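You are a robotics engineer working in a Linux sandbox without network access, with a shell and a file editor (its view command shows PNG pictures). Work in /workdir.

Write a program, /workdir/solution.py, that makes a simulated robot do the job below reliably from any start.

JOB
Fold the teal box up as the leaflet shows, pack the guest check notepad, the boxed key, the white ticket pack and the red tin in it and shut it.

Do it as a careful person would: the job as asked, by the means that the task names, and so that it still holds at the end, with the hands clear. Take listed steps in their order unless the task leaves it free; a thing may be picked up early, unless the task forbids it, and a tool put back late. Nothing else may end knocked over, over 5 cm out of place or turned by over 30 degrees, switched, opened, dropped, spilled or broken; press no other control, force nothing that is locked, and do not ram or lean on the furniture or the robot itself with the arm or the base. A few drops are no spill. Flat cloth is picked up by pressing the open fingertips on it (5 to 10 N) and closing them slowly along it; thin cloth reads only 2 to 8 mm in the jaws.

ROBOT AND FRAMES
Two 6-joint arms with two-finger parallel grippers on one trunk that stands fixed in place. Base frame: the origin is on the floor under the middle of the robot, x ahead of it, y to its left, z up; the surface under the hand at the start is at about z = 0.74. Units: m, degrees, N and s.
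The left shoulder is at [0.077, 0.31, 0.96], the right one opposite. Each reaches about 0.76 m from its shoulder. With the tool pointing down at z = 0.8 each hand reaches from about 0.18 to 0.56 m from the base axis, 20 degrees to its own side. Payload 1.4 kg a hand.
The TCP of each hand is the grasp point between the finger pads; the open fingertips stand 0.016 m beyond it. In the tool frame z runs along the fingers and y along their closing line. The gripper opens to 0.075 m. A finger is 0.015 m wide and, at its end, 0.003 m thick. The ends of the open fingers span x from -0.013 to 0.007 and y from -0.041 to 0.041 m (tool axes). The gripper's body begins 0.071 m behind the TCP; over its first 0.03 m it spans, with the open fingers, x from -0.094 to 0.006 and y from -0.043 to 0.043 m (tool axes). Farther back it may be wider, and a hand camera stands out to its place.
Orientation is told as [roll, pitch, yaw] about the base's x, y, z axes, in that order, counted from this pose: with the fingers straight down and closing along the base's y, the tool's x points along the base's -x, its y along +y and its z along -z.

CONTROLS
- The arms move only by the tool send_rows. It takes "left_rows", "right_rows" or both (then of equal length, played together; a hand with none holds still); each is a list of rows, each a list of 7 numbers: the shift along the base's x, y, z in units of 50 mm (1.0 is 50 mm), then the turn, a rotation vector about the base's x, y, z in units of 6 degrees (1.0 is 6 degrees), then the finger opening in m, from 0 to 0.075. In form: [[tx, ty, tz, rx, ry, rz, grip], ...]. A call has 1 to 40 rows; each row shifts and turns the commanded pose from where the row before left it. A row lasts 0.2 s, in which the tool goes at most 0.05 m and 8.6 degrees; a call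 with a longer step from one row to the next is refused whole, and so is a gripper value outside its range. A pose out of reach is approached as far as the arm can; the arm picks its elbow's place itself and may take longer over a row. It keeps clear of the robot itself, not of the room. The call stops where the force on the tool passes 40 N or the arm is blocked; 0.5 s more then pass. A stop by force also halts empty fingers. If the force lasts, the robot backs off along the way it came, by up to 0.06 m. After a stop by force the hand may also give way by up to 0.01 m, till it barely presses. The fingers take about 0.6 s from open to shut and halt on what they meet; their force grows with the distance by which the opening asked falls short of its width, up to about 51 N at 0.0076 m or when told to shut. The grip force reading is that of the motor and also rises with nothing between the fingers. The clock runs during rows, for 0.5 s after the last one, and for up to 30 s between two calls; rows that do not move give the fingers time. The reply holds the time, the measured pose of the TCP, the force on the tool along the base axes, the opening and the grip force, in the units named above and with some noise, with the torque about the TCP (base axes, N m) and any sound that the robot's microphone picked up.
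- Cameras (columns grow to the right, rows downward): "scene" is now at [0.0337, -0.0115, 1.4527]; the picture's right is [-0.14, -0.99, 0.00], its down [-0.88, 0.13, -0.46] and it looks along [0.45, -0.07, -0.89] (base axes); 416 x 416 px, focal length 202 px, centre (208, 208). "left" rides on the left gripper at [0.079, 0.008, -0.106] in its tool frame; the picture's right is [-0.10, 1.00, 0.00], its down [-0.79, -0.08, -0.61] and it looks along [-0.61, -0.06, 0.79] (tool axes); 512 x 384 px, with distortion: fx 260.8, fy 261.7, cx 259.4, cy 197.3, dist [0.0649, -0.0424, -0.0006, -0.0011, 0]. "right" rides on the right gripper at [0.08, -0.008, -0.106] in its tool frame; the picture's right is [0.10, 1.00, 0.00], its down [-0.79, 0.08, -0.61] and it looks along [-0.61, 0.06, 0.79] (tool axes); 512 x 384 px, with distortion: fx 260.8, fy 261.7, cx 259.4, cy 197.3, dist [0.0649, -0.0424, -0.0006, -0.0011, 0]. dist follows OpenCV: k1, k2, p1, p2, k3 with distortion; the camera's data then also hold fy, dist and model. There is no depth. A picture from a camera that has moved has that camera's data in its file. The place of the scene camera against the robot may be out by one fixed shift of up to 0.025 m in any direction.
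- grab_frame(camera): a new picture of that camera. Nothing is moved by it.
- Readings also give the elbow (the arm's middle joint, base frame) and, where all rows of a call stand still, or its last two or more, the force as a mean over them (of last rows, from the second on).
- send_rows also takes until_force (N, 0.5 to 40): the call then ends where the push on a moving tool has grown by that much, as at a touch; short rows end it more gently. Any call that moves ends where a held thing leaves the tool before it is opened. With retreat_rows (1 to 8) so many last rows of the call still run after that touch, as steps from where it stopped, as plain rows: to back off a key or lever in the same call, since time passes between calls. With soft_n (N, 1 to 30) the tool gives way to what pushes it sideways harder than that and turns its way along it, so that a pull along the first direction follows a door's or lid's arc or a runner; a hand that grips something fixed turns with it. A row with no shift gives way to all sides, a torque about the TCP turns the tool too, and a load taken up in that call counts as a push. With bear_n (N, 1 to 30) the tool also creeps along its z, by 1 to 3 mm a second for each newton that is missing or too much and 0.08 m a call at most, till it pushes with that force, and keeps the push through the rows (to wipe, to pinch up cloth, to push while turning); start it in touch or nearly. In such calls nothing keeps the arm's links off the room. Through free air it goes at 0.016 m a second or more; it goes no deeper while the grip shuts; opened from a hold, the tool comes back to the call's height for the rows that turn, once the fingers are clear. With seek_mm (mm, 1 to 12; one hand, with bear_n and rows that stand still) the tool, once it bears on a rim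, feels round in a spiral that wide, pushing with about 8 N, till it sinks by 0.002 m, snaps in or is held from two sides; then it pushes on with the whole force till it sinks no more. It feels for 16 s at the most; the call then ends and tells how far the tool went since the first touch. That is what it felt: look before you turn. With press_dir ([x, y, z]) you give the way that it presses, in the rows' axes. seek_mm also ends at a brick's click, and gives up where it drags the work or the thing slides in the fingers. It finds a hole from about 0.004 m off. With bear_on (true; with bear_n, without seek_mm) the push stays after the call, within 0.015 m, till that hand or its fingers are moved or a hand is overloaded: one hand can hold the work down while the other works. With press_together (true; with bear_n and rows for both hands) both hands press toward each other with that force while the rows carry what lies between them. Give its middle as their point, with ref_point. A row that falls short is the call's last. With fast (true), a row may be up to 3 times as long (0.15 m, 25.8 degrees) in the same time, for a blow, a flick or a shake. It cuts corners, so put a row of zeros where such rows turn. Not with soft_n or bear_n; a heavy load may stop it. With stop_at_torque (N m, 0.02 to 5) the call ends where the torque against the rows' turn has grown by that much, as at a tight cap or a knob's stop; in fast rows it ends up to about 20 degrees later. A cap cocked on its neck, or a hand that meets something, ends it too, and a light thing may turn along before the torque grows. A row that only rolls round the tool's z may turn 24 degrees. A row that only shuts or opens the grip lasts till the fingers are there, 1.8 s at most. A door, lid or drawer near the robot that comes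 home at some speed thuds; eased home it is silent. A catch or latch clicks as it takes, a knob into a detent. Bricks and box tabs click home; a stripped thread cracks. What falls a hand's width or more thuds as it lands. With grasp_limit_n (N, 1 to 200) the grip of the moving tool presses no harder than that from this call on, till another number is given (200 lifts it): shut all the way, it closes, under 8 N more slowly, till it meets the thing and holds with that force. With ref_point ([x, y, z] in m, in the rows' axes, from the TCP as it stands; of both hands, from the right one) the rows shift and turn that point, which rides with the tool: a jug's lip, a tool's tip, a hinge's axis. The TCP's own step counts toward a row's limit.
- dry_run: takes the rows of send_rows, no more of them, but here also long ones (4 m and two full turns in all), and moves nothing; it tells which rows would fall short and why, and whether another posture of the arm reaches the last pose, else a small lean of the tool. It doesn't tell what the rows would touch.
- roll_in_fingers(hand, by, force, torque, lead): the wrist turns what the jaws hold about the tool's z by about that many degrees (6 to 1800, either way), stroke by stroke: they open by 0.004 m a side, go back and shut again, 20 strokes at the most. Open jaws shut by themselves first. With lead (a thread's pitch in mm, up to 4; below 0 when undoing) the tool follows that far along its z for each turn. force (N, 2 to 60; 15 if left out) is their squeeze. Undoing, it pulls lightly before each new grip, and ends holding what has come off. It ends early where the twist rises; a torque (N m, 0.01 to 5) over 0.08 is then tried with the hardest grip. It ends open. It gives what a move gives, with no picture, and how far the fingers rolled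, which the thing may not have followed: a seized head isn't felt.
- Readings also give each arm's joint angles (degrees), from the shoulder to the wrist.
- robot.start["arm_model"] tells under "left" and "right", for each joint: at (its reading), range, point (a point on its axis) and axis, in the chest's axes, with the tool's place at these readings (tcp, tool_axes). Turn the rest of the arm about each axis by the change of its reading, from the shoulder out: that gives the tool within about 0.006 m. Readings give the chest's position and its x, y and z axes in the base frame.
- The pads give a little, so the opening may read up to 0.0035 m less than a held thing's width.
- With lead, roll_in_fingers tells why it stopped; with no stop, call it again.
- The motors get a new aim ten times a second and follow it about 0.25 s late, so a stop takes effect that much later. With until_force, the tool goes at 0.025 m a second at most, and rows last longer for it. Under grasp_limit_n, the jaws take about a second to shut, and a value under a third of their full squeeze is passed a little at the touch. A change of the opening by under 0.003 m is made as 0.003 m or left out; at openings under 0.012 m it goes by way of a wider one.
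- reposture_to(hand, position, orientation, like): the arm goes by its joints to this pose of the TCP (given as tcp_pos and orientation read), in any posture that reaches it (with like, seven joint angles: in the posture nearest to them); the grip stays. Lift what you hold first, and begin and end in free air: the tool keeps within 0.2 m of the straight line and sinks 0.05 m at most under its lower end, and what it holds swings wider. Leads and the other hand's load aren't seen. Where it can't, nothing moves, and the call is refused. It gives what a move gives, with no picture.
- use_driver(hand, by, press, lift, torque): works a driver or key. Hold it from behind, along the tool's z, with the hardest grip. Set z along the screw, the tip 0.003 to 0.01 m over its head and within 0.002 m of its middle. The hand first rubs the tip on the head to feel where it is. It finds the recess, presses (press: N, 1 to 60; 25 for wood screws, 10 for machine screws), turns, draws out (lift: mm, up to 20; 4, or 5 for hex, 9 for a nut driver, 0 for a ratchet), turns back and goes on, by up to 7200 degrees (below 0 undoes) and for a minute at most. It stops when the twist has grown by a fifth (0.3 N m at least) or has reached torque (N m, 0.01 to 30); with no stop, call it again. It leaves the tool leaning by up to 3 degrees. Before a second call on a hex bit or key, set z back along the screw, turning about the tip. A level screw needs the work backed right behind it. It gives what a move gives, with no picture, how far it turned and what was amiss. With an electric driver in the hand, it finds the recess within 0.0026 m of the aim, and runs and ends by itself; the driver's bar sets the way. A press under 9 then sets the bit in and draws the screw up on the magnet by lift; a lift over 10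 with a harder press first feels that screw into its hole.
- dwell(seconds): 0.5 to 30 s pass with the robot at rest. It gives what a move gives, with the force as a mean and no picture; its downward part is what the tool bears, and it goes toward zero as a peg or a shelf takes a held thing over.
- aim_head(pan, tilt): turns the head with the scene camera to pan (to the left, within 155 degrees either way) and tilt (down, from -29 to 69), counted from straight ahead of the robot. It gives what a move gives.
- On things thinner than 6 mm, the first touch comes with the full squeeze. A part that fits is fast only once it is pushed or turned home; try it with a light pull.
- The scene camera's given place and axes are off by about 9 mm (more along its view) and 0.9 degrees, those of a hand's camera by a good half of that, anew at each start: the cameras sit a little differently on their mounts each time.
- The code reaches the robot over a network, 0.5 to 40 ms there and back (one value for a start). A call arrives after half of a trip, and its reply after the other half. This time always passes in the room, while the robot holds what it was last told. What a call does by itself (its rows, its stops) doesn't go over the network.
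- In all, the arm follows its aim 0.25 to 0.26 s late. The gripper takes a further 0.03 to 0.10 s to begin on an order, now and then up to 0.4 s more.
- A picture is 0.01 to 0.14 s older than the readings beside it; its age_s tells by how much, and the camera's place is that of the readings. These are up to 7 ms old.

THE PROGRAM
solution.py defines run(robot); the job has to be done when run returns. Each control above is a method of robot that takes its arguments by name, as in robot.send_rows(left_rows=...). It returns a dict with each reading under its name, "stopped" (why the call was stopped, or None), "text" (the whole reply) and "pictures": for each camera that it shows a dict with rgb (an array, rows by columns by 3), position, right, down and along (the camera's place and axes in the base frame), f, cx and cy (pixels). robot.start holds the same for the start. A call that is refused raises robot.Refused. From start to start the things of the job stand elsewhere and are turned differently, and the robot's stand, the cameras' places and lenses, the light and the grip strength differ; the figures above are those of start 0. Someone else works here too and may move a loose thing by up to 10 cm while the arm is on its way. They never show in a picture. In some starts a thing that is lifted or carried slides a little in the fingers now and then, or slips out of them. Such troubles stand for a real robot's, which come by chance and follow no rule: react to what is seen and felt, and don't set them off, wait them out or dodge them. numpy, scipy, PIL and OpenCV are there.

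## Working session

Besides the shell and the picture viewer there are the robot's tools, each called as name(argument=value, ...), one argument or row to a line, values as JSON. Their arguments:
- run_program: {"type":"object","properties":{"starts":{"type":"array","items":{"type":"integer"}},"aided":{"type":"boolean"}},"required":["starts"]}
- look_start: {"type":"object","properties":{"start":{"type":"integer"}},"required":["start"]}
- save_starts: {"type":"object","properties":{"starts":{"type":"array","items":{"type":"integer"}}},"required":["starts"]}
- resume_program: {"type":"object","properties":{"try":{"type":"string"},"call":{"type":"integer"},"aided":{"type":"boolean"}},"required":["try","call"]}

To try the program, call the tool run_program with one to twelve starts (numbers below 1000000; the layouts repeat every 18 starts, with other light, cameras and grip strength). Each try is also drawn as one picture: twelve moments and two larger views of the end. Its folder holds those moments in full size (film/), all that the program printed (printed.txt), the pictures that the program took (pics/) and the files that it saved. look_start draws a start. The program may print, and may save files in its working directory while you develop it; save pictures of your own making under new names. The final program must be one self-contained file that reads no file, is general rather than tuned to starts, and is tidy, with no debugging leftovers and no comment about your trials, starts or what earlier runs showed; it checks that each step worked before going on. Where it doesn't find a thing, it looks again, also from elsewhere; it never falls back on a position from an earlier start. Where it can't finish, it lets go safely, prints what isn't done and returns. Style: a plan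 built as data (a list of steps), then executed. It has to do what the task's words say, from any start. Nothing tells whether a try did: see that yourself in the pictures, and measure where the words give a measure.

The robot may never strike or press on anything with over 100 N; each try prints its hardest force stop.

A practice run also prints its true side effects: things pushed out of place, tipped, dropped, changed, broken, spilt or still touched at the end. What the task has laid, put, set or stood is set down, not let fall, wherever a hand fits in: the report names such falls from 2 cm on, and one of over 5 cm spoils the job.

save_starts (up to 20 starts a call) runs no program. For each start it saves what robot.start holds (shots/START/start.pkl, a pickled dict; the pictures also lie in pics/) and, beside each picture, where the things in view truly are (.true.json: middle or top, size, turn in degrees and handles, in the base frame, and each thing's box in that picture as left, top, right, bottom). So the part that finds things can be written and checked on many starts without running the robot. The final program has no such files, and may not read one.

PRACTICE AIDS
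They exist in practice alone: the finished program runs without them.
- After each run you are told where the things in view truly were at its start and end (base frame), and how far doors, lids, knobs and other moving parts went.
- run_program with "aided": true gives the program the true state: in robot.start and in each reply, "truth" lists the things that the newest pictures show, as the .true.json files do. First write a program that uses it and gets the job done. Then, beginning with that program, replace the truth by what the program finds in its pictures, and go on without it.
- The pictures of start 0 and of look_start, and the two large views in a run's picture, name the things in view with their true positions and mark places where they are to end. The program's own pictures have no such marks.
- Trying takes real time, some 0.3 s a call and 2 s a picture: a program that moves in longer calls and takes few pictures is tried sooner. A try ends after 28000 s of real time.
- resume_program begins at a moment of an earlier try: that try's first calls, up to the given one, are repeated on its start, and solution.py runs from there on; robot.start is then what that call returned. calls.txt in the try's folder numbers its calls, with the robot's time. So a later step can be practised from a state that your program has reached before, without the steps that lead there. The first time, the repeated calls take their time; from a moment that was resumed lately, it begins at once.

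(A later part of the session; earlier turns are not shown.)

```bash
cd /workdir; cat src/calib.py src/job.py
```

```text
# Leans of the hand (outward, sideways, about itself) from which it looks at the flat box to learn its own errors.
SURVEY = {'right': [(0, 0, 0), (-22, 0, -85), (10, 35, -30), (-25, -30, 25), (28, -20, 70), (0, 10, 100), (-12, -40, -50)],
          'left': [(0, 0, 0), (-15, 10, 60), (25, 30, 20), (5, -30, -25), (35, -10, -45), (10, 0, -85), (-10, 20, -20)]}
HEAD_POSES = [(-10, 60), (-25, 54), (8, 54)]


def leaning(hand, point, outward, sideways, spin):
    """Tool axes for a hand near a point, counted from the plane of its arm."""
    pan = np.degrees(np.arctan2(point[1] - .3 * SIDE[hand], point[0] - .06))
    return rot(EZ, pan) @ rot(EY, -outward) @ rot(EX, sideways) @ rot(EZ, spin) @ DOWN


def survey_pose(rig, hand, box, lean, lens):
    """A pose with that lean from which the hand's camera sees much of the box's outline, widely spread."""
    rim = apply(box.T, RIM_POINT[~RIM_CREASE])
    mount = inv(lens.tool) @ lens.told
    options = []
    for point in block(np.arange(.24, .56, .04), np.arange(-.5, .25, .05), (TABLE + .13, TABLE + .19)):
        T = frame(leaning(hand, point, *lean), point)
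        if rig.room(hand, T) > 8 and rig.table.clearance(apply(T, HAND_OUTLINE)).min() > .055:
            P = apply(inv(T @ mount), rim)
            uv = lens.pixels(P)
            seen = sample(lens.free, uv[None])[0] > 0
            if seen.sum() > 30:
                options.append((np.sum(seen / np.linalg.norm(P, axis=1)) * np.linalg.det(np.cov(uv[seen].T)) ** .5, T))
    return max(options, key=lambda option: option[0])[1] if options else None


def sighting(view, box, turns, span):
    """The flat box as one picture has it: its pose in the camera's axes and a weight, or None."""
    rough, _ = place_by_outline(view, box, turns, span)
    reaches = (6, 4, 3, 3, 2, 2) if view.camera == 'scene' else (20, 14, 10, 7, 5, 4, 3, 3)
    found, share, info = fit_box([view], rough, (.03, .03, .03, 4, 4, 5), {}, reaches)
    if share < .55:
        return None
    unexplained = np.diag(np.r_[[.001] * 3, [.0035] * 3] ** 2)
    spread = np.linalg.inv(info[:6, :6] + np.eye(6)) + unexplained
    return view, inv(view.T) @ found.T, np.linalg.cholesky(np.linalg.inv(spread)).T


def solve_calibration(rig, sightings, box):
    """Sets the joint offsets, arm bases and camera mounts that make all sightings agree, and gives the box's place.
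    Whatever its joints are off by, an arm in its home posture has the fingertips about where they are read."""
    arm = [.7, .35, .3, 3, 2, 3, .0015, .0015, .002, .004, .004, .006, .007, .007, .007]
    sigma = np.r_[arm, arm, [.02, .02, .02, .012, .012, .012], .2, .2, 30, .002]
    start = level(*box.T[:2, 3], yaw_of(box.T))

    def adopt(u):
        left, right, scene, (x, y, yaw, z) = np.split(u * sigma, (15, 30, 36))
        for hand, p in zip(HANDS, (left, right)):
            home = frame(DOWN, [.35, .3 * SIDE[hand], 1])
            rig.offsets[hand], rig.mounts[hand] = p[:6], twist(p[9:])
            rig.bases[hand] = frame(None, p[6:9] + (home - forward(hand, inverse(hand, home) + p[:6]))[:3, 3])
        rig.mounts['scene'] = twist(scene)
        return start @ frame(rot(EZ, yaw), [x, y, z])

    def misfit(u):
        T = adopt(u)
        errors = [W @ untwist(inv(rig.camera_pose(view) @ seen) @ T) for view, seen, W in sightings]
        return np.concatenate([e / (1 + e @ e / 40) ** .25 for e in errors] + [u])

    return box.at(adopt(least_squares(misfit, np.zeros(len(sigma)), ftol=1e-4).x))


def find_blank(rig):
    for pan, tilt in HEAD_POSES:
        rig.aim_head(pan, tilt)
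        seen = sighting(rig.look('scene'), Box(level(.42, -.15, 0)), range(0, 360, 4), .35)
        if seen is not None:
            return seen
    raise Failed('the flat box was not found')


def calibrate(rig):
    """Uses the flat box as the target that shows the errors of the arms and cameras. Gives the box and the pictures."""
    rig.forget_calibration()
    rig.travel({h: rig.park_pose(h) for h in HANDS}, grip=dict.fromkeys(HANDS, OPEN))
    view, place, _ = first = find_blank(rig)
    box = Box(view.T @ place)
    rig.table = Table(view, mat_colour([view], box), box, {})
    sightings = [first]
    for hand in ('right', 'left'):
        lens = rig.look(hand)
        for lean in SURVEY[hand]:
            T = survey_pose(rig, hand, box, lean, lens)
            if T is not None:
                rig.travel({hand: T}, rest=2)
                seen = sighting(rig.look(hand), box, range(-12, 13, 3), .06)
                if seen is not None:
                    sightings.append(seen)
                    box = solve_calibration(rig, sightings, box)
        rig.park(hand)
    last = find_blank(rig)
    drift = untwist(inv(view.told @ place) @ last[0].told @ last[1])
    if np.hypot(*drift[:2]) > .006 or abs(drift[5]) > .025:
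        raise Failed('the box moved while it was being measured')
    box = solve_calibration(rig, sightings + [last], box)
    views = {camera: [view for view, _, _ in sightings + [last] if view.camera == camera] for camera in (*HANDS, 'scene')}
    if min(len(views[hand]) for hand in HANDS) < 3:
        raise Failed('a hand camera did not make out the box')
    for view in sum(views.values(), []):
        view.T = rig.camera_pose(view)
    return box, views


HERE = np.eye(4)[None]
SPAN = {'side': WALL, 'front': WALL, 'inner': INNER_Y - INNER_END, 'wing': WING_X - LID_X, 'flap': FLAP_END - LID_END}


def crease_frame(box, name, along=0.0):
    """Axes on a crease: x the way its panel points when flat, y along the crease, z off the panel it hangs on."""
    parent, point, axis, _ = PANELS[name]
    return box.frames[parent] @ frame(np.column_stack([np.cross(EZ, axis), -axis, EZ]), point + along * np.abs(axis))


def polar(radius, degrees):
    return radius * np.array([np.cos(np.radians(degrees)), np.sin(np.radians(degrees))])


class Stance:
    """The right hand over a crease, its jaws closing across it. Places are (outward, up) from the crease;
    side tells how far outward of the jaws' middle the fingertip lies that is meant."""

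    def __init__(self, box, name, along, slant, flip):
        self.name, self.along, self.slant, self.flip = name, along, slant, flip
        self.length = SPAN[name.rstrip('+-')]
        self.pin = np.array([-.75 * self.length, CARD / 2])
        self.anchor(box)

    def anchor(self, box):
        self.K = crease_frame(box, self.name, self.along)

    def point(self, place):
        return apply(self.K, [place[0], 0, place[1]])

    def pose(self, lean, place, side=0.0):
        R = self.K[:3, :3] @ rot(EY, -lean) @ rot(EX, self.slant) @ axes(-EZ, self.flip * EY)
        return tip_pose(R, self.point(place), self.flip * side)

    def pressing(self, force, lean, place, side=0.0, spot=None):
        outward, up = (0, -force) if np.isscalar(force) else force
        spot = (0, self.flip * side, TIP) if spot is None else spot
        return loaded('right', self.pose(lean, place, side), self.K[:3, :3] @ [outward, 0, up], spot)

    def spanning(self, inner, outer):
        """Lean, place and opening that put the two fingertips at these places."""
        apart = np.subtract(outer, inner)
        return np.degrees(np.arctan2(apart[1], apart[0])), inner + apart / 2, min(np.linalg.norm(apart), OPEN)

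    def tip(self, rig, side=0.0):
        return apply(inv(self.K) @ rig.pose('right'), [0, self.flip * side, TIP])[::2]

    def lean(self, rig):
        return self.spanning(self.tip(rig), self.tip(rig, .01))[0]


class Way:
    """One way of doing something: the hand, the poses that decide it, how awkward it is, how far the hand keeps off
    the card, the points that it presses on, of which the first has to have the table under it, and how hard it presses."""

    def __init__(self, how, hand, poses, cost=0.0, room=np.inf, rests=(), force=0.0):
        self.how, self.hand, self.cost, self.room, self.force = how, hand, cost, room, force
        self.poses, self.rests = np.array(poses), np.array(rests)


class Job:
    """The robot, and what it knows of the box and the things."""

    def __init__(self, robot):
        self.rig = Rig(robot)
        self.box, self.doubts, self.views = None, (), []
        self.mats, self.things, self.missed = {}, {}, {}

    def right(self, path=(), gap=None, **options):
        """A move of the right hand alone."""
        return self.rig.move({'right': path} if len(path) else {}, None if gap is None else {'right': gap}, **options)

    def holds_card(self, least=.0005, most=.004):
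        return least < self.rig.gap('right') < most

    def expect(self, angles, *doubts):
        """Notes how the creases should stand after what comes next, and how they may stand instead."""
        self.box, self.doubts = self.box.bent(angles), doubts

    def shift_box(self, T):
        """Notes a new place of the box, and so of what is in it."""
        move = T @ inv(self.box.T)
        self.things = {name: move @ place if inside(self.box, place) else place for name, place in self.things.items()}
        self.box = self.box.at(T)

    def observe(self, *cameras):
        """Finds the box again from the head and from these hands, and settles the doubts about its creases.
        If it is not as expected, it is sought farther off, and then with every crease in doubt."""
        views = self.views = [self.rig.look(camera) for camera in ('scene', *cameras)]
        for turn, span in ((12, .05), (45, .15)):
            loose = set().union(*self.doubts)
            box, share, best = self.best_fit([self.box.bent(angles) for angles in ({}, *self.doubts)], loose, turn, span)
            if share > .42:
                break
        else:
            for name in NAMES[1:]:
                box = gauged(views, box, name, np.arange(0, 100, 6), 8)
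            loose = {name for name in NAMES[1:] if abs(box.angles[name] - self.box.angles[name]) > 8}
            box, share, best = self.best_fit([box], loose, 12, .05)
            if share < .42:
                raise Failed('the box does not look as it should')
        seen = {n: box.angles[n] for n in loose if best or abs(box.angles[n] - self.box.angles[n]) > 8}
        if cameras:
            self.doubts = ()
        elif seen:
            self.doubts = (*self.doubts, {n: self.box.angles[n] for n in seen})
        self.box = self.box.bent(seen)
        self.shift_box(level(*box.T[:2, 3], yaw_of(box.T)))

    def best_fit(self, states, loose, turn, span):
        """Fits each state of the box to the last pictures. Gives the best fit, the share of its edges that was met, and its number."""
        sigma = {n: 8 if n in loose else 3 if abs(angle) > 3 else .5 for n, angle in self.box.angles.items()}

        def fitted(start):
            return fit_box(self.views, start, (.015, .015, .0015, .4, .4, 5), sigma, (20, 14, 10, 7, 5, 4, 3, 3))[:2]

        outlined = [place_by_outline(self.views[0], state, range(-turn, turn + 1, 3), span)[0] for state in states]
        found = [max(fitted(state), fitted(other), key=lambda fit: fit[1]) for state, other in zip(states, outlined)]
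        near = max(found, key=lambda fit: fit[1])[0]
        fits = [max(fit, fitted(state.at(near.T)), key=lambda fit: fit[1]) for state, fit in zip(states, found)]
        best = int(np.argmax([evidence(self.views, box) + 10 * (k == 0) for k, (box, _) in enumerate(fits)]))
        note('observe', self, [view.camera for view in self.views[1:]], fits, best)
        return *fits[best], best

    def merit(self, way, moves=HERE):
        """How good a way is after each of these moves of what it works on. It is far below zero where it cannot be done."""
        poses = moves[:, None] @ way.poses
        room, cost = np.minimum(self.rig.room(way.hand, poses, 2.2 * way.force).min(1), way.room), way.cost
        if len(way.rests):
            rests = apply_all(moves, way.rests)
            inset = 1000 * self.rig.table.inset(rests)
            room, cost = np.minimum(room, inset[:, 0]), cost + 4 * (inset.min(1) < 0) + 8 * (self.off_things(rests).min(1) < .02)
        stretch = np.maximum(60 - inverse(way.hand, poses)[..., 2].min(1), 0)
        return np.minimum(room, 12) - cost - stretch / 5 - 100 * (room < 0)

    def best(self, ways, what):
        way = max(ways, key=lambda way: self.merit(way)[0], default=None)
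        note('choose', self, what, way)
        if way is None or self.merit(way)[0] < -50:
            raise Failed(f'no hand gets at {what}')
        return way

    def choose(self, ways, what):
        return self.best(ways, what).how

    def places(self, yaws):
        """Places for the box on the free part of the table."""
        front = self.rig.table.front
        places = np.array([level(x, y, yaw) for x in np.arange(front + .06, front + .28, .015)
                           for y in np.arange(-.46, -.15, .02) for yaw in yaws])
        return places[self.lying_room(places) > 0]

    def rims_at(self, places):
        return apply_all(places @ inv(self.box.T), rim_points(self.box)[::3])

    def lying_room(self, places):
        """By how many millimetres the box would keep off the obstacles at these places, and far enough on the table."""
        table = self.rig.table
        floor = apply_all(places @ inv(self.box.T), self.box.corners('floor'))
        return 1000 * np.min([table.clearance(self.rims_at(places)).min(1) - .008, table.inset(floor).min(1) + .04, self.off_beam(places)], 0)

    def off_beam(self, places):
        """How far what stands up of the box would keep from the beam that carries the arms."""
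        rims = self.rims_at(places)
        return np.where(rims[..., 2] > TABLE + .025, rims[..., 0] - BEAM[:, 0].max() - .015, 1).min(1)

    def loose_things(self):
        """The things that are not in the box."""
        return {name: T for name, T in self.things.items() if not inside(self.box, T)}

    def off_things(self, points):
        """How far points keep from the loose things."""
        table = self.rig.table
        return table.read(table.distance([footprint(name, T) for name, T in self.loose_things().items()]), points)


def slide_path(start, goal):
    """The box's places on a straight slide. It turns so that its lid never points away from the robot."""
    first, last = ((yaw_of(T) + 80) % 360 - 80 for T in (start, goal))
    count = int(max(abs(last - first) / 8, np.linalg.norm(goal[:3, 3] - start[:3, 3]) / .03)) + 2
    return np.array([level(x, y, yaw) for x, y, yaw in np.linspace([*start[:2, 3], first], [*goal[:2, 3], last], count)])


def handle_ways(box):
    for name, slant, flip in itertools.product(('side-', 'side+'), (0, 15, -15), (1, -1)):
        if box.angles[name] > 60:
            s = Stance(box, name, 0, slant, flip)
            yield Way(s, 'right', [s.pose(0, (0, .03)), s.pose(0, (0, .11))], abs(slant) / 5)


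def slide(job, goal):
    """Takes the box by a side wall and slides it to a place, or as far toward it as one grip allows."""
    rig, path = job.rig, slide_path(job.box.T, goal)
    rig.park('left')
    clear_away(job, path)
    moves = path @ inv(job.box.T)
    merits = {way: np.minimum.accumulate(job.merit(way, moves)) for way in handle_ways(job.box)}
    count = max((np.sum(merit > -50) for merit in merits.values()), default=0)
    if count < 2:
        return nudge(job, (goal - job.box.T)[:3, 3])
    way = max(merits, key=lambda way: merits[way][count - 1])
    note('slide', job, way, path[count - 1])
    rig.travel({'right': way.poses[1]}, grip={'right': .056}, height=TABLE + .19, rest=1)
    job.observe('right')
    way.how.anchor(job.box)
    job.right([way.how.pose(0, (0, .03))], step=.025, rest=1)
    job.right(gap=0, grasp_limit_n=200, rest=2)
    if not job.holds_card():
        raise Failed('the side wall is not between the fingers')
    job.right(moves[1:count] @ way.poses[0], step=.015, turn=4, rest=2)
    job.shift_box(path[count - 1])
    rig.make_up('right', moves[count - 1] @ way.poses[0])
    job.right(gap=.035, rest=1)
    job.right([moves[count - 1] @ way.poses[1]], rest=2)
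    job.observe('right')


def nudge(job, shift):
    """Shifts a box that has no wall to take it by, with the fingertips pressed on its floor."""
    rig, ways = job.rig, []
    for x, y, spin in itertools.product((0, -.04, .04, -.07, .07), (0, -.04, .04), (0, 90, -90)):
        point = apply(job.box.T, [x, y, CARD])
        T = tip_pose(leaning('right', point, 0, 0, spin), point)
        ways.append(Way(T, 'right', [T, shifted(T, shift), shifted(T, .07 * EZ)], 50 * np.hypot(x, y),
                        clear_of(rim_points(job.box, above=.008), [T], .03), [point], 12))
    T = job.choose(ways, 'the box to shift it')
    note('nudge', job, shift)
    rig.travel({'right': shifted(T, .015 * EZ)}, grip={'right': .03})
    job.right([T], step=.006)
    job.right([loaded('right', T, -9 * EZ)], step=.015, rest=1)
    job.right([loaded('right', shifted(T, share * shift), 4 * unit(shift) - 9 * EZ) for share in np.linspace(0, 1, 6)], step=.012, rest=2)
    job.shift_box(shifted(job.box.T, (rig.pose('right') - T)[:3, 3] * (1, 1, 0)))
    job.right([shifted(rig.pose('right'), z * EZ) for z in (0, .07)], rest=1)
    job.observe('right')


def arrange(job, *needs):
    """Sees to it that the box lies where each need, a list of ways, can be met well, with no thing in the way."""
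    origin, needs = inv(job.box.T), [[way for way in need if way.room > 0] for need in needs]
    if not all(needs):
        raise Failed('the card leaves the hand no room')

    def worth(places):
        merit = np.min([np.max([job.merit(way, places @ origin) for way in need], 0) for need in needs], 0)
        crowded = job.off_things(job.rims_at(places)).min(1) < .015
        return np.minimum(merit, 9) + np.clip(job.lying_room(places), -20, 15) / 5 - 5 * crowded - 50 * (job.off_beam(places) < -.01)

    has_handle = any(handle_ways(job.box))
    if worth(job.box.T[None]) < (9 if has_handle else -5):
        places = job.places(range(-30, 46, 5) if has_handle else [yaw_of(job.box.T)])
        worths = worth(places)
        for least in (2.5, 5, 7, 9, 12):
            moves = inv(job.box.T) @ places
            effort = 8 * np.linalg.norm(moves[:, :2, 3], axis=1) + np.arccos(np.clip(moves[:, 0, 0], -1, 1))
            gains = worths - worth(job.box.T[None]) - effort
            note('arrange', job, worth(job.box.T[None]), worths, gains, places)
            if gains.max(initial=0) < least:
                break
            slide(job, places[gains.argmax()])
    clear_away(job, [job.box.T])


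def turn_lid_left(job):
    """A box that lies with its lid to the right is first turned crosswise, with the lid toward the robot."""
    for _ in range(3):
        if abs(yaw_of(job.box.T)) < 105:
            return
        places = job.places([90])
        rooms = [min(job.lying_room(slide_path(job.box.T, place)[2:]).min(), 15) for place in places]
        inset = job.rig.table.inset(places[:, :3, 3])
        slide(job, places[np.argmax(rooms - 100 * abs(inset - .14) - 40 * abs(places[:, 1, 3] + .28))])
    raise Failed('the box would not turn round')
```

```bash
cd /workdir; head -c 29000 src/fold.py
```

```text
SIDES = ('side-', 'side+')
EARS = ('front ear+', 'back ear+', 'back ear-', 'front ear-')
HEEL = np.array([-.06, 0, -.055])

# For each kind of panel: where along its crease it may be taken, and how far the hand leans over with it.
# The flap is left well short of square, since its spring against the front wall is what keeps the lid shut.
FOLDS = {'side': ((0, -.02, .02), 32), 'inner': ((0, -.015, .015, -.034, .034), 0),
         'wing': ((.215, .205, .225), 32), 'flap': ((0, .02, -.02, .04), 16)}
SWEEP = np.linspace((2, .064), (38, .037), 9)
SQUEEZE = (.031, .026, .021, .017, .013, .009)
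PINCHED = .017
PRESS = 21
EAR_BEND = 153

# How the front wall stands after it was pulled up, after the inner wall was rolled but did not hold, and when it is locked.
RAISED = {'front': 50, 'top': 2, 'inner': 46}
SPRUNG = {'front': 51, 'top': 22, 'inner': 68}, {'front': 53, 'top': 46, 'inner': 64}
LOCKED = {'front': 90, 'top': 88, 'inner': 92, 'front ear-': 90, 'front ear+': 90, 'side-': 89, 'side+': 89}


def set_after(bend):
    """The angle that a crease springs back to after it was held bent that far."""
    return .635 * bend - 6.3


def panel_ways(box, name, pry_lean=30, also=lambda s: []):
    places, lean = FOLDS[name.rstrip('+-')]
    others = rim_points(box, [n for n in NAMES if name not in carried_by(n)], .012)
    for along, slant, flip in itertools.product(places, (0, -15, 15, -30, 30), (1, -1)):
        s = Stance(box, name, along, slant, flip)
        wide = [s.pose(-2, (.025, 0)), s.pose(pry_lean, (-.01, 0), -OPEN / 2), s.pose(0, (.025, .07))]
        narrow = [s.pose(lean, polar(.035, 90 + lean)), s.pose(0, (0, .11))]
        if lean > 20:
            wide.append(s.pose(0, s.pin, -OPEN / 2))
            narrow.append(s.pose(SWEEP[-1][0], s.pin, -PINCHED / 2))
        room = min(clear_of(others, wide, OPEN), clear_of(others, narrow, .018))
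        yield Way(s, 'right', wide + narrow + also(s), abs(slant) / 3 + 30 * abs(along - places[0]), room,
                  [s.point((-.002, 0)), s.point((.063, 0))], PRESS)


def hover(job, s):
    job.rig.travel({'right': s.pose(0, (.025, .07))}, grip={'right': OPEN}, height=TABLE + .14, rest=2)
    job.observe('right')
    s.anchor(job.box)


def take_stance(job, name, ways):
    """Hovers over a panel, with the box laid anew if it lies badly for that."""
    for _ in range(3):
        if max(job.merit(way)[0] for way in ways(job.box)) < -50:
            arrange(job, ways(job.box))
        before = job.box.T
        way = job.best(ways(job.box), f'the {name}')
        hover(job, way.how)
        if job.merit(way, (job.box.T @ inv(before))[None])[0] > -50:
            return way.how
    raise Failed(f'the box does not stay where a hand gets at the {name}')


def plant(job, s, x, gap, lean):
    """Brings the inner fingertip to just over the card at a place. Gives the place that has to be aimed at for that."""
    aim = x
    for _ in range(3):
        job.right([s.pose(lean, (aim, .012), -gap / 2)], gap)
        job.right([s.pose(lean, (aim, .003), -gap / 2)], step=.006, rest=1)
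        miss = s.tip(job.rig, -gap / 2)[0] - x
        if abs(miss) < .003:
            break
        aim -= .8 * miss
    return aim


def check_footing(job, s, lean=0):
    rig = job.rig
    if abs(s.tip(rig, -rig.gap('right') / 2)[1] - CARD) > .008 or abs(s.lean(rig) - lean) > 5:
        raise Failed(f'the fingertips found no level footing at the {s.name}')


def pry(job, s, most):
    """Bends a flat panel up a little: one fingertip holds the card down, the other lifts the panel by its cut edge.
    Tells how far the hand leant with the edge still on the fingertip."""
    rig, inside = job.rig, .014
    wide = min(OPEN, s.length + inside + .008)
    aim = plant(job, s, -inside, wide, -1.5)
    job.right([s.pressing(force, -1.5, (aim, CARD / 2), -wide / 2, (0, -s.flip * wide / 4, TIP)) for force in (3, 16)], step=.025, rest=1)
    trace(job, s, 'planted')
    check_footing(job, s)
    job.right(gap=0, grasp_limit_n=8, rest=3)
    gap, held, lag = rig.gap('right'), 0, 0
    place, text = (s.tip(rig, -gap / 2)[0], CARD / 2), ''
    stages = [[0, 2], [4], [8, 12], [16, 20, 24], *np.array_split(np.arange(27, most + 1, 3), most // 20)]
    for leans, limit in zip(stages, (9, 10, 12, 11, 10, 11)):
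        job.right([s.pressing(PRESS, lean + lag, place, -gap / 2) for lean in leans], grasp_limit_n=limit, turn=8.4)
        text += f" | {s.lean(rig):.0f} {s.tip(rig, -rig.gap('right') / 2)[0] * 1000:.0f} {rig.gap('right') * 1000:.0f} {rig.reply['right_grip_force']:.0f} {rig.force('right')[2]:.0f}"
        if rig.gap('right') < s.length - .012 or rig.reply['stopped']:
            break
        if rig.gap('right') > s.length - .009 and rig.reply['right_grip_force'] > 3:
            held = s.lean(rig)
        lag = np.clip(lag + .5 * (leans[-1] - s.lean(rig)), 0, 4)
    trace(job, s, 'pry' + text, True)
    lean, place = s.lean(rig), (s.tip(rig, -rig.gap('right') / 2)[0], CARD / 2)
    easing = [s.pressing(force, share * lean, place, -OPEN / 2) for force, share in ((10, .8), (5, .6), (2, .4), (0, .2))]
    job.right(easing + [s.pose(0, (place[0], z), -OPEN / 2) for z in (.01, .06)], OPEN, rest=1)
    return held


def climb(job, s):
    """Shuts the jaws on a panel that stands up a little, rising with it till it is upright between them."""
    start = job.box.angles[s.name]
    depth = s.length * np.sin(np.radians(min(start + 2, 22))) + .001
    stages = [(gap, np.degrees(np.arctan2(depth, gap))) for gap in (s.length - .008, .036, .028, .021, .015, .009, 0)]
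    path, gaps = zip(*[(s.pressing(6 * (start < 30), 0, polar(s.length, angle) - (0, depth), gap / 2), gap)
                       for gap, angle in stages if angle > min(start, 85) - 8])
    if start < 30:
        aim = plant(job, s, -.010, OPEN, -1)
        job.right([s.pressing(5, -1, (aim, CARD / 2), -OPEN / 2)], step=.008, rest=1)
        check_footing(job, s)
    else:
        out, up = polar(s.length, start)
        job.right([s.pose(0, (out / 2, z)) for z in (.07, up - depth)], out + .028, step=.02, rest=1)
    job.right(path[:1] * 4, gaps[0] + np.linspace(.0105, 0, 4), grasp_limit_n=200, rest=2)
    job.right(path[1:] or path, gaps[1:] or gaps, rest=1)
    for limit in (45, 200):
        job.right(gap=0, grasp_limit_n=limit)
    trace(job, s, 'climbed', True)
    return job.holds_card() and s.tip(job.rig)[1] > s.length / 2


def take_panel(job, name, ways, pry_lean=30):
    """Ends with the panel upright between the jaws, and gives the hand's stance."""
    for _ in range(12):
        s = take_stance(job, name, ways)
        if job.box.angles[name] < 10:
            job.expect({}, {name: 15}, {name: 32}, {name: 50})
            if pry(job, s, pry_lean) > pry_lean - 9:
                job.expect({name: 13}, {name: 30})
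        elif climb(job, s):
            return s
        else:
            job.right([s.pose(0, (.025, .06))], OPEN, rest=2)
            job.expect({name: 5}, {name: 35}, {name: 55})
    raise Failed(f'the fingers did not get hold of the {name}')


def bend(job, s, lean, seconds, result):
    """Leans over with the panel in the jaws, holds it there a while, and lets it spring back to the result."""
    x, radius = s.tip(job.rig)
    s.K = s.K @ frame(None, [x, 0, 0])
    job.expect({s.name: result}, {s.name: result - 25}, {s.name: 15})
    job.right([s.pressing(6, tilt, polar(radius, 90 + tilt)) for tilt in np.linspace(0, lean, 6)[1:]], rest=2)
    job.rig.call('dwell', seconds=seconds)
    if job.holds_card() and s.lean(job.rig) > lean - 8:
        job.expect({})
    trace(job, s, 'held', True)
    job.right([s.pose(tilt, polar(radius, 90 + tilt)) for tilt in np.linspace(lean, 0, 5)[1:]])
    job.right([s.pose(0, polar(radius, angle)) for angle in (86, 80)], .03, rest=1)
    job.right([s.pose(0, (.01, .08))], rest=2)


def overbend(job, s):
    """One fingertip pins the card down while the other sweeps the panel over, so far that it springs back to square.
    Tells whether the panel was felt to come to its stop."""
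    rig, (leans, gaps) = job.rig, SWEEP.T
    job.right([s.pose(0, (-.03, up), -OPEN / 2) for up in (.07, .028)], OPEN, step=.025)
    pin = np.array([plant(job, s, s.pin[0], gaps[0], leans[0]), CARD / 2])
    job.right([s.pressing(force, leans[0], pin, -gaps[0] / 2) for force in (3, 18)], step=.02, rest=1)
    trace(job, s, 'pinned')
    check_footing(job, s, leans[0])
    path = [s.pressing(PRESS, lean, pin, -gap / 2) for lean, gap in SWEEP]
    steady, met = job.right(path, gaps, rest=1, grasp_limit_n=200), False
    for gap in SQUEEZE:
        if steady and not met:
            steady = job.right([s.pressing(PRESS, leans[-1], pin, -PINCHED / 2)], gap, rest=1)
            met = rig.reply['right_grip_force'] > 1.8 and rig.call('dwell', seconds=1)['right_grip_force'] > 1.3
    if steady:
        rig.call('dwell', seconds=10)
        trace(job, s, 'swept', True)
        job.right(path[::-2], gaps[::-2], turn=8.4)
    job.right([s.pose(0, pin + (0, up), -gaps[0] / 2) for up in (.003, .01, .09)], gaps[0], step=.025, rest=2)
    return steady and met


def fold_panel(job, name):
    """Folds up a side, a wing or the flap."""
    def ways(box):
        return panel_ways(box, name)

    _, lean = FOLDS[name.rstrip('+-')]
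    bent = set_after(90 + lean)
    wanted = bent if name == 'flap' else 87 if name in SIDES else 92
    if job.box.angles[name] >= wanted - 10 and not job.doubts:
        return
    arrange(job, ways(job.box))
    job.rig.park('left')
    if job.box.angles[name] < 50:
        bend(job, take_panel(job, name, ways), lean, 8 if wanted == bent else 1, bent)
    for _ in range(4):
        s = take_stance(job, name, ways)
        if job.box.angles[name] >= wanted - 10:
            return
        if job.box.angles[name] < 50:
            break
        job.expect({name: 76})
        if overbend(job, s):
            job.expect({name: wanted}, {name: 64})
    raise Failed(f'the {name} did not stay up')


def fold_side(job, count):
    """Folds up the side that is easier to get at, unless that many are up. The first is the handle by which the box is slid."""
    order = sorted(SIDES, key=lambda n: -job.box.angles[n] - max(job.merit(way)[0] for way in panel_ways(job.box, n)))
    fold_panel(job, order[count - 1])


def loosen_inner_wall(job):
    """Bends the inner wall up a little while no ears stand in the hand's way."""
    def ways(box):
        return panel_ways(box, 'inner', 39)

    if job.box.angles['inner'] < 28:
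        arrange(job, ways(job.box))
        bend(job, take_panel(job, 'inner', ways, 39), 0, 2, 44)
        job.observe('right')
    if job.box.angles['inner'] < 28:
        raise Failed('the inner wall did not stay up')


def hold_ways(box):
    """The left hand's fingertips on the far end of the blank, clear of the right arm at the back ears."""
    stands = list(itertools.product((-.03, .03), (.26, .30), (30, 40, 20), (-90, -60, 60, 90)))
    points = apply(box.T, np.array([(x, y, CARD) for x, y, _, _ in stands]))
    poses = [tip_pose(leaning('left', point, pitch, 0, spin), point) for point, (_, _, pitch, spin) in zip(points, stands)]
    rooms = arms_apart(poses, [T for name in ('back ear-', 'back ear+') for way in ear_ways(box, name)[::2] for T in way.poses])
    for (x, _, pitch, spin), point, T, room in zip(stands, points, poses, rooms):
        yield Way(T, 'left', [T], abs(pitch - 30) / 10 + abs(abs(spin) - 90) / 30 + (x > 0) + max(35 - room, 0) / 3, rests=[point], force=18)


def hold_down(job):
    """The left hand pins the lid to the table, unless it does so already."""
    rig = job.rig
    if rig.pose('left')[2, 3] > TABLE + .03 or rig.force('left')[2] < 8:
        T = job.choose(hold_ways(job.box), 'the lid')
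        rig.travel({'left': shifted(T, .015 * EZ)}, grip={'left': 0}, height=TABLE + .10)
        rig.move({'left': [T]}, step=.006)
        rig.move({'left': [loaded('left', T, -18 * EZ)]}, step=.02, rest=1)


def ear_pose(box, name, angle, flip):
    K = crease_frame(box.bent({PANELS[name][0]: 89}), name, np.sign(PANELS[name][3][0, 0]) * (HX + .033))
    out, top = K[:3, :3] @ rot(EY, -angle) @ EX, K[:3, 1] * np.sign(K[2, 1])
    return tip_pose(axes(-top, flip * out), K[:3, 3] + out * (.035 + .004 * flip))


def raised(T, lean):
    """The right hand lifted off a pose, and leaning back toward its shoulder so as to reach that far."""
    axis = np.cross(unit((T[:3, 3] - joint_lines('right')[0][0]) * (1, 1, 0)), EZ)
    return shifted(about(axis, apply(T, TIP * EZ), lean) @ T, .06 * EZ)


def ear_ways(box, name):
    ways = []
    for flip, lean in itertools.product((1, -1), (0, 12)):
        poses = [ear_pose(box, name, angle, flip) for angle in (0, 45, 90, EAR_BEND)]
        ways.append(Way((flip, lean), 'right', poses + [raised(T, lean) for T in poses[::2]], lean / 8))
    return ways


def fold_ear(job, name):
    """An ear has to spring back no farther than square, or it jams on the wall that comes up against it."""
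    rig, wanted = job.rig, set_after(EAR_BEND)
    flip, lean = job.choose(ear_ways(job.box, name), f'the {name}')
    start = job.box.angles[name]

    def poses(*angles):
        return [ear_pose(job.box, name, angle, flip) for angle in angles]

    rig.travel({'right': raised(*poses(start), lean)}, grip={'right': .045}, height=TABLE + .10, rest=2)
    job.observe('right')
    job.right([raised(*poses(start), lean), *poses(start)], step=.03, rest=1)
    job.right(gap=0, grasp_limit_n=200, rest=2)
    if not job.holds_card():
        raise Failed(f'the {name} is not between the fingers')
    job.expect({name: wanted}, {name: 45}, {name: 10})
    job.right(poses(*np.linspace(start, EAR_BEND, 20)[1:]), turn=8.4, rest=1)
    rig.call('dwell', seconds=8)
    if not job.holds_card():
        raise Failed(f'the {name} slipped out of the fingers')
    job.expect({})
    trace(job, Stance(job.box, 'side' + name[-1], 0, 0, 1), name, True)
    job.right(poses(*np.linspace(EAR_BEND, wanted, 9)[1:]), turn=8.4, rest=1)
    job.right(gap=.025, rest=1)
    job.right([raised(*poses(wanted), lean)])


def fold_ears(job):
    ears = [name for name in EARS if job.box.angles[name] < 60]
    arrange(job, hold_ways(job.box), *(ear_ways(job.box, name) for name in ears))
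    hold_down(job)
    for name in ears:
        fold_ear(job, name)


def on_inner(front, inner, radius):
    """The place that far up the inner wall, with both walls' angles counted from the table."""
    return polar(WALL + .0044, front) + polar(radius, inner)


def raise_ways(box):
    def upright(s):
        return [Stance(box, 'front', s.along, s.slant, s.flip).pose(55, on_inner(88, 145, .038))]

    return panel_ways(box, 'inner', 0, upright)


def raise_front(job):
    """Pulls the front wall upright by the inner wall; both spring back half way."""
    s = job.choose(raise_ways(job.box), 'the inner wall')
    hover(job, s)
    if not climb(job, s):
        raise Failed('the fingers did not get hold of the inner wall')
    radius = s.tip(job.rig)[1]
    s = Stance(job.box, 'front', s.along, s.slant, s.flip)
    job.expect(RAISED, {'front': 20}, {'front': 0})
    way = [(5, 92), (15, 100), (30, 112), (45, 124), (60, 134), (75, 141), (88, 145)]
    job.right([s.pressing(polar(-3, f) + polar(f / 70, f + 90), w - 90, on_inner(f, w, radius)) for f, w in way], rest=2)
    job.rig.call('dwell', seconds=4)
    trace(job, s, 'raised', True)
    job.right([s.pose(w - 90, on_inner(f, w, radius)) for f, w in ((70, 122), (50, 100))])
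    job.right(gap=.025, rest=1)
    job.right([s.pose(10, on_inner(50, 100, .075)), s.pose(0, (.03, .15))], rest=2)
    job.observe('right')
    if job.box.angles['front'] < 28:
        raise Failed('the front wall did not come up')


def ridge_stance(box, flip):
    """The jaws astride the front wall, so slanted that the heel of the hand comes down on its ridge."""
    return Stance(box, 'front', .05 * flip, 25 * flip, flip)


def ridge_ways(box):
    return [Way(flip, 'right', [ridge_stance(box, flip).pose(0, (0, z)) for z in (0, .09)], flip > 0) for flip in (1, -1)]


def roll_ways(box):
    for way in ridge_ways(box):
        s = Stance(box, 'front', .01 * way.how, 0, way.how)
        yield Way(s, 'right', [*way.poses, s.pose(-35, (.07, .09)), s.pose(-45, (-.015, .06)), s.pose(0, (0, .02))], way.cost)


def roll_inner(job, s):
    """Pushes the front wall up against the ears and wipes the inner wall over them, till the double wall is between the jaws."""
    front, inner, gap = job.box.angles['front'], sum(job.box.angles[n] for n in ('front', 'top', 'inner')), .045

    def pushing(share, clear):
        f, w = front + share * (88 - front), inner + share * (148 - inner)
        return s.pose(-35, on_inner(f, w, .030) + polar(clear, w - 90), -gap / 2)

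    job.rig.travel({'right': shifted(pushing(0, .018), .02 * EZ)}, grip={'right': gap})
    job.right([pushing(0, .018)], step=.025)
    job.right([pushing(share, .004) for share in np.linspace(0, 1, 5)], step=.012, rest=1)
    trace(job, s, 'up', True)
    for angle, radius, force in ((160, .033, 1), (180, .036, 2), (200, .039, 3), (220, .042, 5), (235, .044, 6), (250, .045, 6), (260, .046, 5), (270, .047, 4)):
        tip = np.array([-.002, WALL + .003]) + polar(radius, angle) + polar(.002, angle - 90)
        lean, place, gap = s.spanning(tip, (.003, min(.046, tip[1])))
        job.right([s.pressing(force, lean, place)], gap if angle < 270 else 0, step=.01, rest=1, grasp_limit_n=200)
    trace(job, s, 'rolled', True)
    if not job.holds_card(.003, .010) or s.tip(job.rig)[1] > .046:
        raise Failed('the inner wall did not roll over the ears')


def press_ridge(job, s, x, inward, force, lean=0, height=.018):
    place = np.array([x, .058]) - polar(.058 - height, 90 + lean)
    job.right([s.pressing((-inward, -force), lean, place, spot=HEEL)], step=.01, turn=5, rest=2)
    trace(job, s, f'heel {force}', True)


def press_home(job, s, x):
    """Squeezes the double wall lightly and presses it down with the heel of the hand, so that its tabs go into the floor."""
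    press_ridge(job, s, x, 0, 0, 0, .022)
    for limit in (12, 8):
        job.right(gap=0, grasp_limit_n=limit, rest=2)
    for inward, down in ((0, 8), (0, 15), (0, 28), (6, 30)):
        press_ridge(job, s, x, inward, down)
    job.right(gap=0, grasp_limit_n=200, rest=2)
    job.right([s.pose(0, (x, .03))], .02, rest=2)


def leave_front(job, s):
    job.right([s.pose(0, (-.002, z)) for z in (.045, .06, .09)], OPEN, step=.02, rest=2)
    job.observe('right')


def lock_inner(job, s):
    """Flattens the ridge with the heel of the hand and presses the wall home, till its tabs have clicked."""
    rig = job.rig
    x, clicks = s.tip(rig)[0], rig.clicks
    job.right([s.pose(0, (x, .028))], .020, rest=1)
    s = ridge_stance(job.box, s.flip)
    press_ridge(job, s, x + .002, 0, 0, -3, .03)
    for force in (25, 28, 30):
        press_ridge(job, s, x + .002, 0, 12, -3)
        press_ridge(job, s, x + .002, 6, force, -3)
        press_home(job, s, x)
        if rig.clicks >= clicks + 2:
            job.expect(LOCKED, *SPRUNG)
            break
    leave_front(job, s)


def fold_front(job):
    """Front wall up, inner wall rolled over the ears and clicked into the floor."""
    if job.doubts:
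        s = ridge_stance(job.box, job.choose(ridge_ways(job.box), 'the front wall'))
        job.rig.travel({'right': s.pose(0, (-.002, .10))}, grip={'right': OPEN}, height=TABLE + .14, rest=2)
        job.observe('right')
    if job.box.angles['front'] > 80:
        return
    flat = job.box.angles['front'] < 28
    arrange(job, hold_ways(job.box), roll_ways(job.box), *[raise_ways(job.box)] * flat)
    hold_down(job)
    if flat:
        raise_front(job)
    s = job.choose(roll_ways(job.box), 'the front wall')
    job.expect({}, *SPRUNG, RAISED, LOCKED)
    roll_inner(job, s)
    lock_inner(job, s)
    if job.box.angles['front'] < 80:
        raise Failed('the inner wall did not click home')


def tipped(box, angle):
    return box.T @ about(-EX, (0, HY, CARD / 2), angle) @ inv(box.T)


def tip_ways(box):
    lid = rim_points(box, ('lid', 'flap', 'wing-', 'wing+'))
    for slant, flip, most in itertools.product((0, -15, 15), (1, -1), (85, 75)):
        s = Stance(box, 'front', 0, slant, flip)
        T = s.pose(0, (-.002, .032))
        poses = [tipped(box, angle) @ T for angle in np.linspace(0, most, 5)]
        after = [shifted(T, .06 * EZ), ridge_stance(box, flip).pose(0, (0, 0))]
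        yield Way((s, most), 'right', poses + after, (85 - most) / 3 + abs(slant) / 5, clear_of(lid, poses, .006),
                  [apply(box.T, (x, HY, 0)) for x in (-.05, .05)])


def fold_back(job):
    """Creases the back wall by tipping the tray over toward the lid, which the table holds back."""
    rig = job.rig
    if job.box.angles['back'] > 18:
        return
    arrange(job, tip_ways(job.box))
    s, most = job.choose(tip_ways(job.box), 'the front wall')
    rig.travel({'right': s.pose(0, (-.002, .09))}, grip={'right': .035}, height=TABLE + .12, rest=1)
    job.observe('right')
    s.anchor(job.box)
    job.right([s.pose(0, (-.002, z)) for z in (.09, .032)], step=.03, rest=1)
    job.right(gap=0, grasp_limit_n=200, rest=2)
    if not job.holds_card(.003, .009):
        raise Failed('the front wall is not between the fingers')
    T = rig.pose('right')
    path = [tipped(job.box, angle) @ T for angle in np.linspace(0, most, 13)]
    job.expect({'back': .55 * most - 14}, {'back': 0})
    for k in range(1, 13, 3):
        job.right([loaded('right', P, -1.5 * EZ) for P in path[k:k + 3]], step=.02, rest=1)
        trace(job, s, 'tipping', True)
    rig.call('dwell', seconds=10)
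    trace(job, s, 'tipped', True)
    job.right(path[-2::-1], step=.02, rest=1)
    trace(job, s, 'back', True)
    x = s.tip(rig)[0]
    job.right(gap=.015, rest=2)
    s = ridge_stance(job.box, s.flip)
    press_ridge(job, s, x, 0, 0, 0, .032)
    press_home(job, s, x)
    leave_front(job, s)
    if job.box.angles['back'] < 18:
        raise Failed('the back wall did not come up')
```

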